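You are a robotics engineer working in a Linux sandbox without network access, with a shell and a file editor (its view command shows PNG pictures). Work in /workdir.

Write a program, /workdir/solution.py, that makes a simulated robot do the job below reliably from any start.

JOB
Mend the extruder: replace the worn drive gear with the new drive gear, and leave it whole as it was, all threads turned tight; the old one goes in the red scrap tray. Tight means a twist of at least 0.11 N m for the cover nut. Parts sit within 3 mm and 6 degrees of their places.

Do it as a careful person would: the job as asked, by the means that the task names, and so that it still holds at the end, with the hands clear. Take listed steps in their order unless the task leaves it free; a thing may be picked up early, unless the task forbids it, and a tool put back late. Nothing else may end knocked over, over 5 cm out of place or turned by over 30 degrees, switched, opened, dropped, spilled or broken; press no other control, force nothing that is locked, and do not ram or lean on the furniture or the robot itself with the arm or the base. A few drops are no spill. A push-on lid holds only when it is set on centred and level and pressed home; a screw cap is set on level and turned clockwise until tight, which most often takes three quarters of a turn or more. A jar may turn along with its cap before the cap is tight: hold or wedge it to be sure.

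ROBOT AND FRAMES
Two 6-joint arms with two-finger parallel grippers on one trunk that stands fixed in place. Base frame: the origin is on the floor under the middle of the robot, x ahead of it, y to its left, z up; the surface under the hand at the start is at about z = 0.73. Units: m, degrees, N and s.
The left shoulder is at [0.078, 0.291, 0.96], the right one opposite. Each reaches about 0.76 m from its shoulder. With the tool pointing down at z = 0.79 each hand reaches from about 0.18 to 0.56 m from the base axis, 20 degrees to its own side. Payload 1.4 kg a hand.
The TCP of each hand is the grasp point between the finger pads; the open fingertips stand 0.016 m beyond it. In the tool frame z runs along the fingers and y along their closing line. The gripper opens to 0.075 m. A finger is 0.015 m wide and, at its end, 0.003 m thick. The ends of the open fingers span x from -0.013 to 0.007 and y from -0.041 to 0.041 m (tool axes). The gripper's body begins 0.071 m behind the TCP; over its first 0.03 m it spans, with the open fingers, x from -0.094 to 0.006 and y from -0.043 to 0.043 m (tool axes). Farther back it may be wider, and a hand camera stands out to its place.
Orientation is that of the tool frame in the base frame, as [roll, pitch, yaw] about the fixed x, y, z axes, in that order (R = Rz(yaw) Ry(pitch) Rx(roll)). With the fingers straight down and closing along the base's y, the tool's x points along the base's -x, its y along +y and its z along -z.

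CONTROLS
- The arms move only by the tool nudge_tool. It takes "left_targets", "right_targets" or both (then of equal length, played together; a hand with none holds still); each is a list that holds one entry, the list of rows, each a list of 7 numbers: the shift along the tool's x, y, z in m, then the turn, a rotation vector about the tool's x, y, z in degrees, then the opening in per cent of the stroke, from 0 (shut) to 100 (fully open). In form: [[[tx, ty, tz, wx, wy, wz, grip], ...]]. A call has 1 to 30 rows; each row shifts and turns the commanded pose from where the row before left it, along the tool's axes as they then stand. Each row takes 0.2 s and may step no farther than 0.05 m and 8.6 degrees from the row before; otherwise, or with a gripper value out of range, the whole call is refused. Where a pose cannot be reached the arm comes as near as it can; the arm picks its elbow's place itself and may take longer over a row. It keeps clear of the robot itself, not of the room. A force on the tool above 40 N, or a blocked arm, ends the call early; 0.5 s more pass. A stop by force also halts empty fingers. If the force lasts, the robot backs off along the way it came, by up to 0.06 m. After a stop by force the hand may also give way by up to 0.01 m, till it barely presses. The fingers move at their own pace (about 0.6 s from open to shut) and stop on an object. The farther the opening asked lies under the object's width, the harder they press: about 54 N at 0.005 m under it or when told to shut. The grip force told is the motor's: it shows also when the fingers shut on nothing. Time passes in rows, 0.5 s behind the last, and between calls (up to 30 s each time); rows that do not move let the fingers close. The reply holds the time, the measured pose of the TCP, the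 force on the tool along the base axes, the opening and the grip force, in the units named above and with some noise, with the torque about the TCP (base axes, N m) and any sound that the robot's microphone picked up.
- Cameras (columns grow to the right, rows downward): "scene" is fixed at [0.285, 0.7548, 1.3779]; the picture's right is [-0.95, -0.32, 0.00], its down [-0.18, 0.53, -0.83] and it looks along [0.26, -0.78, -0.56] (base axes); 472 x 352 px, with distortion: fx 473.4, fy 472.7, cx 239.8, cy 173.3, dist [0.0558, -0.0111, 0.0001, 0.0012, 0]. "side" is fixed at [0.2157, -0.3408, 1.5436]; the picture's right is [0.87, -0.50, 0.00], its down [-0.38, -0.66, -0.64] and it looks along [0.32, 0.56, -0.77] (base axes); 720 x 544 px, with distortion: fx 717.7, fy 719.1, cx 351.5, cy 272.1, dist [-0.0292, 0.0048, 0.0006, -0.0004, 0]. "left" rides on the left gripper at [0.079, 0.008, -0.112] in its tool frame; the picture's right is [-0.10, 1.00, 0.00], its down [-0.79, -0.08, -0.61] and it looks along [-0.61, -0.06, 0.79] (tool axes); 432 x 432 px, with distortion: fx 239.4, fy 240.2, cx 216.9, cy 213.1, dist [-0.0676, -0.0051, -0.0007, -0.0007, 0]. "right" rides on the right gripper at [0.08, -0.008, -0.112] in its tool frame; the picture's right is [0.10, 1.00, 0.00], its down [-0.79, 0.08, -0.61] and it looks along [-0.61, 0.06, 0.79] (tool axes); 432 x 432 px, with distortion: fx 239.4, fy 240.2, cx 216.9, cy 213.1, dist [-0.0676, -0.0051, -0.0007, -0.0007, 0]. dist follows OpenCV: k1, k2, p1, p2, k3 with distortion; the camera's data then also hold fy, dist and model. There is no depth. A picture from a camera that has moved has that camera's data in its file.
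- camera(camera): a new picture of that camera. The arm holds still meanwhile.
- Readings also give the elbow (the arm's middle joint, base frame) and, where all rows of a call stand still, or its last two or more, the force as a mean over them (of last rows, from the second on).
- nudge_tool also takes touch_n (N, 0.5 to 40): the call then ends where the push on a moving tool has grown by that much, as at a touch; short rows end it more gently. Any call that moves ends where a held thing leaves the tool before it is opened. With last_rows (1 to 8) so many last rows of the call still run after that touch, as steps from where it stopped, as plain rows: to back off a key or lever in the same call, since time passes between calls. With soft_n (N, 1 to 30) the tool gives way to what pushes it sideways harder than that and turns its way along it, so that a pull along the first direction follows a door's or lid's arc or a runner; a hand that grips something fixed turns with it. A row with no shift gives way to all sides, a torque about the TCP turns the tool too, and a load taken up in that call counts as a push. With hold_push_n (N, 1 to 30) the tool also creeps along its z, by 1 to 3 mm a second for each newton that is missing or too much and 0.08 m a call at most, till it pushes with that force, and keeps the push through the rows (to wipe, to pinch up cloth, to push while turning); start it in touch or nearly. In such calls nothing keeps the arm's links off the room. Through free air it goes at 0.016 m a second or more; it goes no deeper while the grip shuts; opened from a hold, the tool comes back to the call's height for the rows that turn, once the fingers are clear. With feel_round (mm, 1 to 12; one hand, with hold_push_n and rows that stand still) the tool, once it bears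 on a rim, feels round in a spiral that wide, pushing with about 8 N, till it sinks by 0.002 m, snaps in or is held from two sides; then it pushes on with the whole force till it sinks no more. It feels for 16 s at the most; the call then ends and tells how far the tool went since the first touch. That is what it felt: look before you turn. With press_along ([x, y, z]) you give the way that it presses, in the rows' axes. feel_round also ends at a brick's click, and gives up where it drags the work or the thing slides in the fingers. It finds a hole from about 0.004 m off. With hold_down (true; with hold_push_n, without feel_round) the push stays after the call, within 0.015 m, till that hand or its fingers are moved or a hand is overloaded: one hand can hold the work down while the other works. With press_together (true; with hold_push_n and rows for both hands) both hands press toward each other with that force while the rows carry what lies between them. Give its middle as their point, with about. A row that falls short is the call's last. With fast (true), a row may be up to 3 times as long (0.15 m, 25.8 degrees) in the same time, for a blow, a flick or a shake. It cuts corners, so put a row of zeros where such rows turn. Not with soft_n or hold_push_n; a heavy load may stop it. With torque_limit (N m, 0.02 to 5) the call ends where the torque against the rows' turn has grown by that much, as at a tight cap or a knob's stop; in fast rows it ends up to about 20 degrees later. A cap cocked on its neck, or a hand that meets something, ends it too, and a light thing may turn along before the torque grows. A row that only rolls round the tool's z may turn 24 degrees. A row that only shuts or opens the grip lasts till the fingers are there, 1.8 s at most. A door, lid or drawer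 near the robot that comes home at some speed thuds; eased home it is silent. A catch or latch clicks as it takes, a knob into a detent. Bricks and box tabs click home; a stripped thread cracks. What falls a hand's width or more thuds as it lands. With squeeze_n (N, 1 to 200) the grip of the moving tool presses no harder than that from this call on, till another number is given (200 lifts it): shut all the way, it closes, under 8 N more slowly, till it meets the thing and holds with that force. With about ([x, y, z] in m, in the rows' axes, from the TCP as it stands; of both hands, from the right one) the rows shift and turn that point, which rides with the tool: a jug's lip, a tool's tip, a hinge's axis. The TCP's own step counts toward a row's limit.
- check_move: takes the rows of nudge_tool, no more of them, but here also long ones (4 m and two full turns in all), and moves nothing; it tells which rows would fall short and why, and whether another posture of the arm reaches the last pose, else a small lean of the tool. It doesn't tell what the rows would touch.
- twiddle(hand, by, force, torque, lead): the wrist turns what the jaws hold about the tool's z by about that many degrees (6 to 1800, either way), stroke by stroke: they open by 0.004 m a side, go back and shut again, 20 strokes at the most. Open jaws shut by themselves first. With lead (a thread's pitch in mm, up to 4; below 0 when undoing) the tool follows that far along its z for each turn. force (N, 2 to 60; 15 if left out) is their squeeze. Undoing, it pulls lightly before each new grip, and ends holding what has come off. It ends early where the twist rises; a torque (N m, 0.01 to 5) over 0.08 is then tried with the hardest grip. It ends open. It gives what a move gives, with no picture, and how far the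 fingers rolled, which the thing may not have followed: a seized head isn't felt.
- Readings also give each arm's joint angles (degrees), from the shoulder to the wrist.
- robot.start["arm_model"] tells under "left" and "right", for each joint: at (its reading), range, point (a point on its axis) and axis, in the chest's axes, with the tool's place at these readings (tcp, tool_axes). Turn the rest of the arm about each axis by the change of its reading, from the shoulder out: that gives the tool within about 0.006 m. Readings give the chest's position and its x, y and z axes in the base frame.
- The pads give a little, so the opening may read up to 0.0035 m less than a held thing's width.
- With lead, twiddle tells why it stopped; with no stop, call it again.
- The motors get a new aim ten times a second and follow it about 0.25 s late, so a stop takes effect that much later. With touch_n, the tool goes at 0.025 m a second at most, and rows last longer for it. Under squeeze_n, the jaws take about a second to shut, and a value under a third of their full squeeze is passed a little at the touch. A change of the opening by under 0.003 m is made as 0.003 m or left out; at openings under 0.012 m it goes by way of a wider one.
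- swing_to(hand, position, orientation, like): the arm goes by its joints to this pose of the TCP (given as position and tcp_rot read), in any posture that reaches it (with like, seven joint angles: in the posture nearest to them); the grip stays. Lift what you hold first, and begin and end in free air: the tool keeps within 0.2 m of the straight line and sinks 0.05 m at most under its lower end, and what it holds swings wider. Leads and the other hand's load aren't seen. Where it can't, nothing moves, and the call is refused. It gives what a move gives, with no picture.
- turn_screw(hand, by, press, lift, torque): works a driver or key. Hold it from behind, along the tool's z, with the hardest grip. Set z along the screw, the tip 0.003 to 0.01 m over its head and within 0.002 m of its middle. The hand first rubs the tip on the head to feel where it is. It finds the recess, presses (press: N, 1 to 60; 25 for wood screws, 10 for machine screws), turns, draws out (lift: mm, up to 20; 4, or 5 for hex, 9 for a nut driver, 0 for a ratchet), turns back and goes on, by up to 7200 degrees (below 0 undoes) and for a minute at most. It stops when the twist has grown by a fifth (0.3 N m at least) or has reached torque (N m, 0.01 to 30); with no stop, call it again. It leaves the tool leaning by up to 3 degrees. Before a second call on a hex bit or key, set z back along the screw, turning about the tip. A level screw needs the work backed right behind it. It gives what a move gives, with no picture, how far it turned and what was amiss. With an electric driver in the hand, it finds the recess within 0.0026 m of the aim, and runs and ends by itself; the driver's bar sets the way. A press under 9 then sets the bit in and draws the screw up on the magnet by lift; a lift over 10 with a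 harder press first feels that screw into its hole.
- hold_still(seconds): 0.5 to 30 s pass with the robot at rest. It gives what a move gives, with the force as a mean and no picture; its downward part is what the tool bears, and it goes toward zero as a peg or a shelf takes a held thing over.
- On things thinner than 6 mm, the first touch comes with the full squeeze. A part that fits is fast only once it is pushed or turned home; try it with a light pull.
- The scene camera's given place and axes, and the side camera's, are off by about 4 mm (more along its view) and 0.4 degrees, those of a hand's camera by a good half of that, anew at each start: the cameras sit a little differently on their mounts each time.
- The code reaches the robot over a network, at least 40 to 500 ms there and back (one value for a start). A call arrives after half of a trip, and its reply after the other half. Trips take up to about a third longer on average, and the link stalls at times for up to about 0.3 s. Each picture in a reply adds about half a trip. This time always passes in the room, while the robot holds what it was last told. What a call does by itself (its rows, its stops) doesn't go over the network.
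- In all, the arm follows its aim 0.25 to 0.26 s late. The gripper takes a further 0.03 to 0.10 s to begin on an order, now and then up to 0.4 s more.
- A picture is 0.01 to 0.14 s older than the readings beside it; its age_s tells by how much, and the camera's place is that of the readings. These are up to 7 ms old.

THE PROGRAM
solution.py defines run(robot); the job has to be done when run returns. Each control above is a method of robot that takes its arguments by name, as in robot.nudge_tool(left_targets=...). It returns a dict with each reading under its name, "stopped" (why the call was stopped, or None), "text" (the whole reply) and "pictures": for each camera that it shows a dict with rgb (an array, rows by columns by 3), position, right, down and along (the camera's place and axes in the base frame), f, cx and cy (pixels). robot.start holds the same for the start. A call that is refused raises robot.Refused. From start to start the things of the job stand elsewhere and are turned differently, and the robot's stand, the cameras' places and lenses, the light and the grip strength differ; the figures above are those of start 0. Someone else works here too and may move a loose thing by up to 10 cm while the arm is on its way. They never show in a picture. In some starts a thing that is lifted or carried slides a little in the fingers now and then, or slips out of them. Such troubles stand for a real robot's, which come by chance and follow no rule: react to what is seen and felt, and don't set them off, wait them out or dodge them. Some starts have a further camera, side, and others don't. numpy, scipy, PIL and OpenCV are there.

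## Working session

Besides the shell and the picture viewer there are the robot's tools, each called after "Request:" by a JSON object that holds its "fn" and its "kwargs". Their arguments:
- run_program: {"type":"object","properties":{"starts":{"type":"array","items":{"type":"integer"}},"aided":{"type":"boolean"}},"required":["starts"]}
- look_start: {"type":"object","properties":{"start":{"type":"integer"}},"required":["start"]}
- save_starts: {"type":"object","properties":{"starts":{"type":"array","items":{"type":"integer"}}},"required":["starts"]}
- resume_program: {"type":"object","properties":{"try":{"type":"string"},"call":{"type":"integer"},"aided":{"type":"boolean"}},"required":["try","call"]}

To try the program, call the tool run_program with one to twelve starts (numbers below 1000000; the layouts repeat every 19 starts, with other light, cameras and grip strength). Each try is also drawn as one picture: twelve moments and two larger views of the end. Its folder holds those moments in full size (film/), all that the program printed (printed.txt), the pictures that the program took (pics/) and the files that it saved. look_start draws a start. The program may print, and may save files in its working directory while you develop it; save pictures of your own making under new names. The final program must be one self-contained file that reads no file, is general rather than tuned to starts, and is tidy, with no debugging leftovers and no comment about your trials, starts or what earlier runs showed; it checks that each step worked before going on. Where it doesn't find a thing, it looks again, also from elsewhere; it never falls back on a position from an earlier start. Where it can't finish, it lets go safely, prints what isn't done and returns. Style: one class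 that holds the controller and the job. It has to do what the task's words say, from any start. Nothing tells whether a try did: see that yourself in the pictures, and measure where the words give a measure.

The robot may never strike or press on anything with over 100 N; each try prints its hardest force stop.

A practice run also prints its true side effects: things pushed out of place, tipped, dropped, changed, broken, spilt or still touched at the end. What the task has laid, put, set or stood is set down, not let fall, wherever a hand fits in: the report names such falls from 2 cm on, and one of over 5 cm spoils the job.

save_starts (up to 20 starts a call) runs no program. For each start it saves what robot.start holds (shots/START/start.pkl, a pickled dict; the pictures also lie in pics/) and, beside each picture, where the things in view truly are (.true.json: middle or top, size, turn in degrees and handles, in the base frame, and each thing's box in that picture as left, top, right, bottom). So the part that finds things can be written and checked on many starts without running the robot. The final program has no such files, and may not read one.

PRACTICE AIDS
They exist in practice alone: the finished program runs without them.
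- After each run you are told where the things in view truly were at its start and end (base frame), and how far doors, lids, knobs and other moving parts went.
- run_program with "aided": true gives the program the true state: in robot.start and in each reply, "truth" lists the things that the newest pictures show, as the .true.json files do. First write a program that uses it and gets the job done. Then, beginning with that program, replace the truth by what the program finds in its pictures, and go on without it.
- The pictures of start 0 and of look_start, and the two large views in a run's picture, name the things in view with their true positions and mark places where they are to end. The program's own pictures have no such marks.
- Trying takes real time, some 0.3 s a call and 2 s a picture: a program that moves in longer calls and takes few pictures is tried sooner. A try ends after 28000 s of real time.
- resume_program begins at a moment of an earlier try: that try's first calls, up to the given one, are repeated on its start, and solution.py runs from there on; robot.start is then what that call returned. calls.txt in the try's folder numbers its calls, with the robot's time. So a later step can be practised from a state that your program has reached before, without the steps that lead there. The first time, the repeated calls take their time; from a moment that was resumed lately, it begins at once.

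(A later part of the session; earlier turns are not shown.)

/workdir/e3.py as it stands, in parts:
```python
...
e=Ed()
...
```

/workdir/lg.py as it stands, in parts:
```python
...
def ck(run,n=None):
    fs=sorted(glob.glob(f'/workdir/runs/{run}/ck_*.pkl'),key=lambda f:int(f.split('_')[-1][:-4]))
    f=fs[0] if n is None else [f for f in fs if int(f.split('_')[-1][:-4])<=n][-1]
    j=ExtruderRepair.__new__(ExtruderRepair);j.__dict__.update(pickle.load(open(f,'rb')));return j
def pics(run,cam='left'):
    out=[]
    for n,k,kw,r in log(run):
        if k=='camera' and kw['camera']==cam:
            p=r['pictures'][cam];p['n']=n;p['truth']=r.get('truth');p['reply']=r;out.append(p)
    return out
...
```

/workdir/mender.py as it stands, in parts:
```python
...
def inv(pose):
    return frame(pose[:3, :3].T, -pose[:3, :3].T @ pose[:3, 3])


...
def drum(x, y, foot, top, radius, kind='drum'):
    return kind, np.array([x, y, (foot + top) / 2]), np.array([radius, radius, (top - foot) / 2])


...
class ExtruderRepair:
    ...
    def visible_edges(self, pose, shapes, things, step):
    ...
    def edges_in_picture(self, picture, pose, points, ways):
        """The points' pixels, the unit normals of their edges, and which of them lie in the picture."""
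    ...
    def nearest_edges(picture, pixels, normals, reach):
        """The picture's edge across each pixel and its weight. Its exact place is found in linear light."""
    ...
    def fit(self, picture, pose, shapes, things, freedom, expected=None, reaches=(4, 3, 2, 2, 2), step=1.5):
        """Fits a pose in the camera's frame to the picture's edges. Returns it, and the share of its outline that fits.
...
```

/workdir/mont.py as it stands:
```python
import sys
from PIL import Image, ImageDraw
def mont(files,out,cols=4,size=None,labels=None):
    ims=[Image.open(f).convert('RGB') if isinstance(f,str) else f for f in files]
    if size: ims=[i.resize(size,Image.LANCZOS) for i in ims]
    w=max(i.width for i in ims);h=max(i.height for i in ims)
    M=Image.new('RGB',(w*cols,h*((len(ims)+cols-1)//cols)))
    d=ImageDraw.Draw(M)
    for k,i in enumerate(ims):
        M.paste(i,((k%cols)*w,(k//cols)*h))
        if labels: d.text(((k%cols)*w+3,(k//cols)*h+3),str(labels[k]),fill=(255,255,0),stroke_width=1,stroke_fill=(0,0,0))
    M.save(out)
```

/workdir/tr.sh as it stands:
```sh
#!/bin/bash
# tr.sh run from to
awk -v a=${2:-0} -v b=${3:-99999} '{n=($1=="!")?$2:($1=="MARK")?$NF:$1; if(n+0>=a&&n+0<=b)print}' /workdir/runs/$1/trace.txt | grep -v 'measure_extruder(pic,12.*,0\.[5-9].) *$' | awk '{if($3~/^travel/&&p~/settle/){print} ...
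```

View /workdir/pics/v.png

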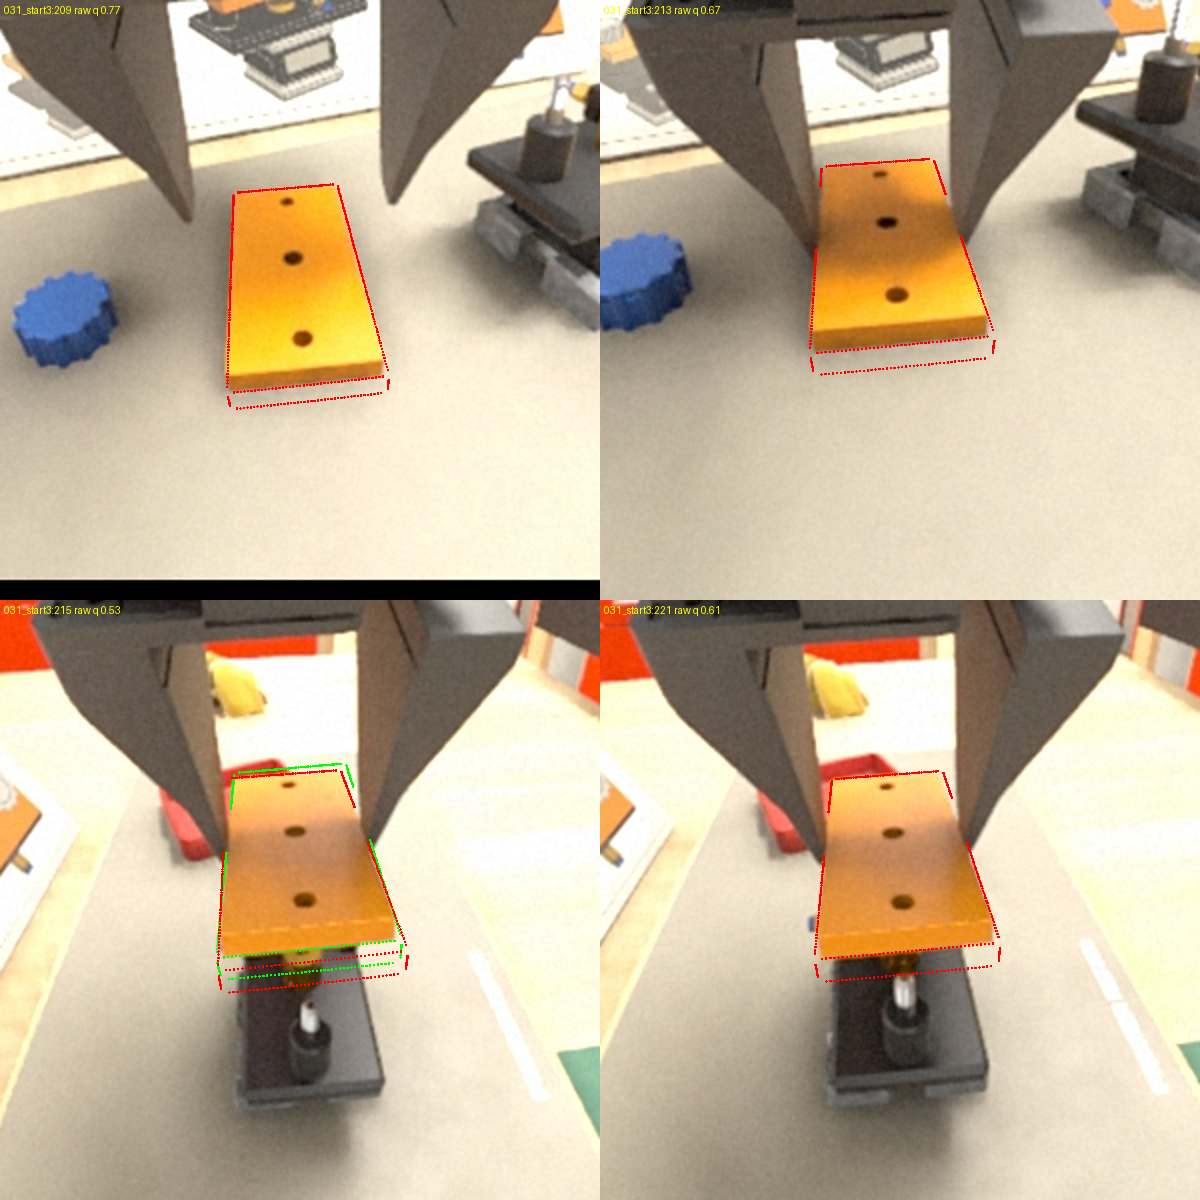

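```bash
cd /workdir && cat > u12.py <<'EOF'
from lg import *
import sys
for run in ('031_start5','031_start9','031_start12','031_start10'):
  for p in pics(run):
    F=[f for f in p.get('fits',[]) if f[0]=='loose' and f[2][0][0]=='box']
    if not F: continue
    j=ck(run,p['n']);T,sh,q=F[0][1:]
    s=''
    for y in (-35,0,35):
        R=[(j.fit(p,T,[drum(0,y,7.99,8,r)],p['hand'],(1,1,.01,.01,.01,.01),None,(2,1.5,1.5),0.8),r) for r in (2.2,2.6,3,3.4,3.8)]
        P,W=j.visible_edges(T,[drum(0,y,7.99,8,3)],p['hand'],0.8)
        (T2,q2),r=max(R,key=lambda x:x[0][1])
        P,W=j.visible_edges(T2,[drum(0,y,7.99,8,r)],p['hand'],0.8)
        if len(P)<5: continue
        px,nr,ins=j.edges_in_picture(p,T2,P,W);f,w=j.nearest_edges(p,px,nr,2)
        rays=j.rays(p,f)@T2[:3,:3];e=inv(T2)[:3,3];Q=e+rays*((8-e[2])/rays[:,2])[:,None]
        s+=f' y{y} off{(inv(T)@T2)[:2,3].round(1)} r{np.median(np.hypot(Q[:,0],Q[:,1]-y)[w>0]):.2f}'
    print(run,p['n'],'q%.2f size %.2f'%(q,sh[0][2][0]),s)
EOF
python3 u12.py
```

```text
031_start5 157 q0.83 size 22.03  y-35 off[-0.   0.3] r3.09 y0 off[-0.1  0.2] r3.69 y35 off[-0.2  0.6] r3.09
031_start5 159 q0.98 size 22.03  y-35 off[0.2 0. ] r3.06 y0 off[ 0.1 -0.2] r3.78 y35 off[-0.   0.1] r3.35
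031_start5 161 q0.95 size 22.03  y-35 off[0.3 0.1] r3.06 y0 off[ 0.2 -0.1] r3.82 y35 off[0.  0.1] r3.31
031_start9 139 q1.00 size 22.06  y-35 off[0.1 0.1] r3.08 y0 off[-0.  -0.2] r3.73 y35 off[0.1 0. ] r3.31
031_start9 141 q1.00 size 22.06  y-35 off[0.1 0.1] r3.13 y0 off[-0.1 -0. ] r3.82 y35 off[0.1 0.1] r3.33
031_start9 143 q0.99 size 22.06  y-35 off[0.4 0.1] r3.05 y0 off[ 0.1 -0.1] r3.81 y35 off[-0.   0.1] r3.34
031_start12 180 q1.00 size 22.05  y-35 off[0.  0.1] r3.11 y0 off[0.2 0.3] r3.47 y35 off[-0.   0.1] r3.29
031_start12 182 q0.99 size 22.05  y-35 off[ 0.2 -0. ] r3.10 y0 off[ 0.1 -0.3] r3.83 y35 off[-0.1  0. ] r3.30
031_start12 184 q0.74 size 22.05  y-35 off[0.1 0.1] r3.09 y0 off[ 0.1 -0.2] r3.79 y35 off[-0.  0.] r3.30
031_start10 149 q0.93 size 22.02  y-35 off[0.  0.2] r3.10 y0 off[0.1 0.4] r3.54 y35 off[0.2 0.1] r3.26
031_start10 151 q1.00 size 22.02  y-35 off[0.2 0. ] r3.12 y0 off[ 0.1 -0.2] r3.73 y35 off[-0.   0.4] r3.08
031_start10 153 q0.99 size 22.02  y-35 off[0.2 0. ] r3.09 y0 off[ 0.  -0.3] r3.81 y35 off[-0.  -0.1] r3.29
```

```bash
cd /workdir && W=250 ./tr.sh 031_start3 76 143 | grep -v 'follow_load\|measure_extr\|rescale\|travel' | sed 's/rest\[[^]]*\]//; s/body \[.*//' | cut -c1-175 | awk 'NR<=45'; echo;  W=250 ./tr.sh 031_start8 48 73 | grep -v 'follow_load\|measure_extr\|rescale\|travel' | sed 's/rest\[[^]]*\]//; s/body \[.*//' | cut -c1-175
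```

```text
 76 230 stroke(cover nut 2,-85,25,5.50) -> True <-1.0 -36.9 35.9 y25 t20> w21.1 g25 F[ 3.1 -2.5 2.7] Mz-0.04
 77 234 stroke(cover nut 2,-85,25,5.50) -> True <-0.5 -36.2 36.4 y25 t21> w21.1 g25 F[-3.6 2.7 0.4] Mz-0.06
 78 238 stroke(cover nut 2,-85,25,5.50) -> True <-1.4 -37.6 36.2 y25 t20> w21.4 g26 F[-3.8 1.5 0.4] Mz-0.02
 79 241 stroke(cover nut 2,-85,25,5.50) -> True <0.2 -36.7 36.3 y25 t21> w21.1 g25 F[-3.4 1.4 1.4] Mz-0.05
 80 245 stroke(cover nut 2,-85,25,5.50) -> True <-0.1 -36.9 38.5 y24 t21> w21.4 g26 F[ 5. -3.3 3.4] Mz-0.03
 81 249 stroke(cover nut 2,-85,25,5.50) -> True <-1.1 -37.0 38.3 y24 t20> w20.7 g25 F[ 3.9 -2.5 2.1] Mz-0.04
 82 252 stroke(cover nut 2,-85,25,5.50) -> True <-0.7 -36.4 36.6 y25 t20> w21.4 g26 F[-3.9 1.9 0.5] Mz-0.03
 83 256 stroke(cover nut 2,-85,25,5.50) -> True <-0.4 -37.7 37.2 y24 t20> w21.1 g25 F[-3.8 1.6 0.5] Mz-0.03
 84 260 stroke(cover nut 2,-85,25,5.50) -> True <-0.8 -36.6 39.1 y24 t21> w21.4 g26 F[ 4.7 -3.4 2.2] Mz-0.05
 85 263 stroke(cover nut 2,-85,25,5.50) -> True <-1.2 -37.6 37.1 y25 t20> w21.1 g25 F[-3.9 2.7 0. ] Mz0.00
 86 266 stroke(cover nut 2,-85,-30.00) -> True <-0.5 -34.1 38.0 y-31 t21> w21.1 g26 F[ 2.1 -1.5 2.4] Mz-0.02
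 87 268 close_on(cover nut 2,<0.0 -35.0 12.5 y-0 t0>) -> <-0.8 -34.1 37.5 y-31 t21> w21.1 g30 F[ 0.5 -0.1 1.1] Mz0.03
 88 268 sight(0.30) -> (pic,True) <-1.4 -33.8 36.7 y-31 t21> w21.1 g30 F[ 0.5 -0.1 1.1] Mz0.03 
 88 268 pull(cover nut 2,9)
 89 268 sight(1) -> (pic,True) <-1.7 -33.5 37.2 y-31 t22> w21.1 g30 F[ 0.5 -0.1 1.1] Mz0.03 part<-1.1 -34.0 13.1 y13 t0> held[ 8.1 -0.1 22.6] q0.68  TRUE [526. 45. 820.] y-86 
 90 272 glide(<-0.8 -34.1 46.5 y-31 t21>) -> <-1.7 -33.7 38.7 y-31 t20> w21.1 g31 F[ 1. -0.3 -1.9] Mz-0.03 part<-1.6 -34.0 14.7 y14 t1> held[ 8.1 -0.1 22.6] q0.68
 91 272 sight(1) -> (pic,True) <-1.6 -34.2 37.9 y-31 t21> w21.1 g31 F[ 1. -0.3 -1.9] Mz-0.03 part<-1.4 -34.3 14.1 y13 t0> held[ 8.2 -0.1 22.3] q0.66  TRUE [524. 45. 820.] y-86
 92 275 glide(<-0.8 -34.1 37.5 y-31 t21>) -> <-1.8 -33.5 37.7 y-31 t21> w21.1 g30 F[0.2 0.7 0.1] Mz-0.02 part<-1.6 -33.6 13.9 y14 t1> held[ 8.2 -0.1 22.3] q0.66
 92 275 pull(cover nut 2,9) -> False 
 93 278 stroke(cover nut 2,-85,25,12) -> True <-2.1 -38.2 36.9 y24 t20> w21.4 g52 F[ 3.1 -2.7 2.3] Mz0.00
 94 282 stroke(cover nut 2,-85,25,12) -> True <-1.3 -36.9 38.4 y24 t20> w20.7 g49 F[-4.3 2.2 0. ] Mz-0.01
 95 286 stroke(cover nut 2,-85,25,12) -> True <-6.0 -37.9 38.3 y22 t20> w20.7 g51 F[ 0.4 -0.9 0. ] Mz-0.52
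 96 289 stroke(cover nut 2,-85,-30.00) -> True <-1.4 -33.7 38.5 y-32 t21> w21.4 g28 F[ 1.7 -1.3 4. ] Mz-0.27
 97 290 close_on(cover nut 2,<0.0 -35.0 12.5 y-0 t0>) -> <-1.6 -33.8 38.5 y-32 t21> w21.4 g27 F[0.6 0. 2.6] Mz-0.09
 98 290 sight(0.30) -> (pic,True) <-2.4 -33.7 38.4 y-34 t21> w21.4 g27 F[0.6 0. 2.6] Mz-0.09 
 98 290 pull(cover nut 2,9)
 99 290 sight(1) -> (pic,True) <-2.4 -33.4 38.5 y-34 t21> w21.4 g27 F[0.6 0. 2.6] Mz-0.09 part<-1.8 -33.9 14.5 y5 t0> held[ 7.8 0. 22.7] q0.67  TRUE [526. 45. 820.] y115 t0 
 100 294 glide(<-1.6 -33.8 47.5 y-32 t21>) -> <-1.7 -33.3 38.9 y-32 t20> w21.1 g27 F[ 1. 1. -2.7] Mz-0.06 part<-1.3 -33.6 14.9 y7 t1> held[ 7.8 0. 22.7] q0.67
 101 294 sight(1) -> (pic,True) <-2.5 -33.5 38.2 y-34 t20> w21.1 g27 F[ 1. 1. -2.7] Mz-0.06 part<-2.4 -33.6 14.5 y4 t0> held[ 8.1 -0.1 22.3] q0.71  TRUE [525. 45. 820.] y115 t
 102 297 glide(<-1.6 -33.8 38.5 y-32 t21>) -> <-2.0 -33.4 38.4 y-32 t21> w21.1 g27 F[1.1 0.2 1.1] Mz0.03 part<-1.9 -33.7 14.7 y6 t0> held[ 8.1 -0.1 22.3] q0.71
 102 297 pull(cover nut 2,9) -> False 
 ! 103 stopped in row 10 (left hand): the held thing left the tool; the commanded pose is now the measured one stopped in row 10 (left hand): the held thing left the tool; the
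 103 300 find(cover nut 2)
 103 300 inspect(cover nut 2,[531. 44.3 812.6])
 105 304 measure_loose(pic,cover nut 2,26,3) -> True [530.1 44.8 825.8]<-0.9 -34.5 14.2 y-0 t0> q0.72 TRUE [525. 45. 820.] y108 t0 
 105 304 inspect(cover nut 2,[531. 44.3 812.6]) -> True 
 105 304 take_off(cover nut 2)
 105 304 lift_off(cover nut 2)
 105 304 reach_seat(cover nut 2)
 107 310 sight(0.20) -> (pic,True) <-8.2 -31.9 53.3 y-31 t19> w36.0 g0 F[-0.1 0.5 -0.6] Mz0.00 
 108 314 settle(<-3.0 -33.3 32.5 y-30 t20>) -> True <-3.0 -33.0 32.5 y-30 t20> w36.0 g0 F[-0.2 -0.4 -0.2] Mz0.02
 109 314 sight(0.20) -> (pic,True) <-2.2 -33.1 32.5 y-30 t20> w36.0 g0 F[-0.2 -0.4 -0.2] Mz0.02 
 109 314 unscrew(cover nut 2)
 110 317 stroke(cover nut 2,-85,-30.00) -> True <-1.2 -34.7 38.5 y-32 t21> w21.4 g26 F[1.7 0.1 1.5] Mz-0.25
 111 319 close_on(cover nut 2,<0.0 -35.0 12.5 y-0 t0>) -> <-0.9 -34.3 38.2 y-32 t20> w21.1 g31 F[-0.5 1.2 1. ] Mz-0.15

 48 163 stroke(cover nut 1,-105,-22.50) -> True <-1.5 35.1 36.4 y-23 t21> w21.0 g33 F[-3.9 1.8 0.1] Mz-0.05
 49 165 close_on(cover nut 1,<0.0 35.0 12.5 y-0 t0>) -> <-1.6 35.2 36.8 y-24 t21> w21.0 g44 F[0.7 0.9 1.4] Mz-0.02
 50 165 sight(0.30) -> (pic,True) <-1.7 36.4 37.0 y-24 t20> w21.0 g44 F[0.7 0.9 1.4] Mz-0.02 
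 50 165 pull(cover nut 1,9)
 51 165 sight(1) -> (pic,True) <-0.1 36.2 35.2 y-24 t20> w21.0 g44 F[0.7 0.9 1.4] Mz-0.02 part<0.5 35.5 11.2 y-8 t1> held[ 7.5 0.2 22.8] q0.63  TRUE [525. 115. 820.] y-107 t0 
 52 170 glide(<-1.6 35.2 45.8 y-24 t21>) -> <-1.8 35.4 37.4 y-24 t20> w21.0 g44 F[ 1.6 0.3 -2.5] Mz-0.02 part<-1.0 35.2 13.4 y-7 t0> held[ 7.5 0.2 22.8] q0.63
 53 170 sight(1) -> (pic,True) <-0.9 36.2 36.2 y-24 t20> w21.0 g44 F[ 1.6 0.3 -2.5] Mz-0.02 part<-0.1 35.6 12.1 y-8 t1> held[ 7.5 0.1 22.9] q0.62  TRUE [524. 115. 820.] y-107 
 54 173 glide(<-1.6 35.2 36.8 y-24 t21>) -> <-1.6 35.7 36.6 y-24 t21> w21.0 g45 F[-1.2 0.4 0.7] Mz0.00 part<-0.7 35.4 12.6 y-7 t0> held[ 7.5 0.1 22.9] q0.62
 54 173 pull(cover nut 1,9) -> False 
 55 177 stroke(cover nut 1,-105,60,12) -> True <0.6 31.0 38.1 y59 t20> w20.6 g55 F[ 4.6 -2.2 2.2] Mz-0.01
 56 182 stroke(cover nut 1,-105,60,12) -> True <-1.6 31.6 35.1 y59 t20> w21.0 g56 F[-2.9 0.7 0.5] Mz-0.02
 57 188 stroke(cover nut 1,-105,60,12) -> True <-5.5 28.0 34.8 y58 t19> w20.6 g53 F[-5.5 1.2 -0.2] Mz-0.17
 58 192 stroke(cover nut 1,-105,-22.50) -> True <-8.9 37.6 36.0 y-25 t19> w20.6 g30 F[ 2.1 -0.3 2.5] Mz-0.23
 59 193 close_on(cover nut 1,<0.0 35.0 12.5 y-0 t0>) -> <-8.7 38.5 35.7 y-24 t19> w20.6 g44 F[-1.5 1.1 1.1] Mz-0.16
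 60 193 sight(0.30) -> (pic,True) <-7.8 39.3 35.8 y-26 t18> w20.6 g44 F[-1.5 1.1 1.1] Mz-0.16 
 60 193 pull(cover nut 1,9)
 61 193 sight(1) -> (pic,True) <-7.5 39.4 35.4 y-26 t19> w20.6 g44 F[-1.5 1.1 1.1] Mz-0.16 part<-0.5 35.8 13.0 y-6 t0> held[-0.4 0.2 23.7] q0.68  TRUE [524. 115. 820.] y-165 t
 62 198 glide(<-8.7 38.5 44.7 y-24 t19>) -> <-9.1 38.9 36.4 y-25 t18> w20.6 g44 F[ 0.3 -1.4 -2.6] Mz-0.16 part<-1.9 35.8 14.0 y-5 t1> held[-0.4 0.2 23.7] q0.68
 63 198 sight(1) -> (pic,True) <-7.4 39.5 35.0 y-27 t18> w20.6 g44 F[ 0.3 -1.4 -2.6] Mz-0.16 part<-0.4 35.8 12.3 y-6 t1> held[-0.5 0.2 24. ] q0.70  TRUE [524. 115. 820.] y-165
 64 201 glide(<-8.7 38.5 35.7 y-24 t19>) -> <-9.4 38.6 35.8 y-25 t19> w20.6 g44 F[-1. 0.1 -0.1] Mz-0.11 part<-1.9 35.4 13.2 y-5 t1> held[-0.5 0.2 24. ] q0.70
 64 201 pull(cover nut 1,9) -> False 
 ! 65 stopped in row 14 (left hand): the held thing left the tool; the commanded pose is now the measured one stopped in row 14 (left hand): the held thing left the tool; the 
 65 206 find(cover nut 1)
 65 206 inspect(cover nut 1,[538.5 114.6 812. ])
 67 210 measure_loose(pic,cover nut 1,26,3) -> True [537.2 115.7 823.4]<-1.2 36.2 12.4 y-0 t0> q0.72 TRUE [524. 115. 820.] y-166 t0 
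 67 210 inspect(cover nut 1,[538.5 114.6 812. ]) -> True 
 67 210 take_off(cover nut 1)
 67 210 lift_off(cover nut 1)
 67 210 reach_seat(cover nut 1)
 69 217 sight(0.20) -> (pic,True) <-2.5 36.7 55.6 y-24 t19> w35.7 g0 F[-0.8 0.4 -0.5] Mz0.01 
 70 221 settle(<-3.1 36.3 32.5 y-23 t20>) -> True <-3.5 36.2 32.9 y-23 t20> w35.7 g0 F[-1. 0.6 0.3] Mz-0.01
 71 221 sight(0.20) -> (pic,True) <-2.9 36.3 32.9 y-23 t20> w35.7 g0 F[-1. 0.6 0.3] Mz-0.01 
 71 221 unscrew(cover nut 1)
 ! 72 stopped in row 10 (left hand): the held thing left the tool; the commanded pose is now the measured one stopped in row 10 (left hand): the held thing left the tool; the 
 72 226 stroke(cover nut 1,-105,-22.50) -> False <-9.8 40.2 33.9 y-23 t19> w20.6 g19 F[ 0. -1.1 0.5] Mz0.00
 73 228 close_on(cover nut 1,<0.0 35.0 12.5 y-0 t0>) -> <-9.7 40.2 33.8 y-23 t19> w20.3 g34 F[-1.1 1. -0.2] Mz0.03
```

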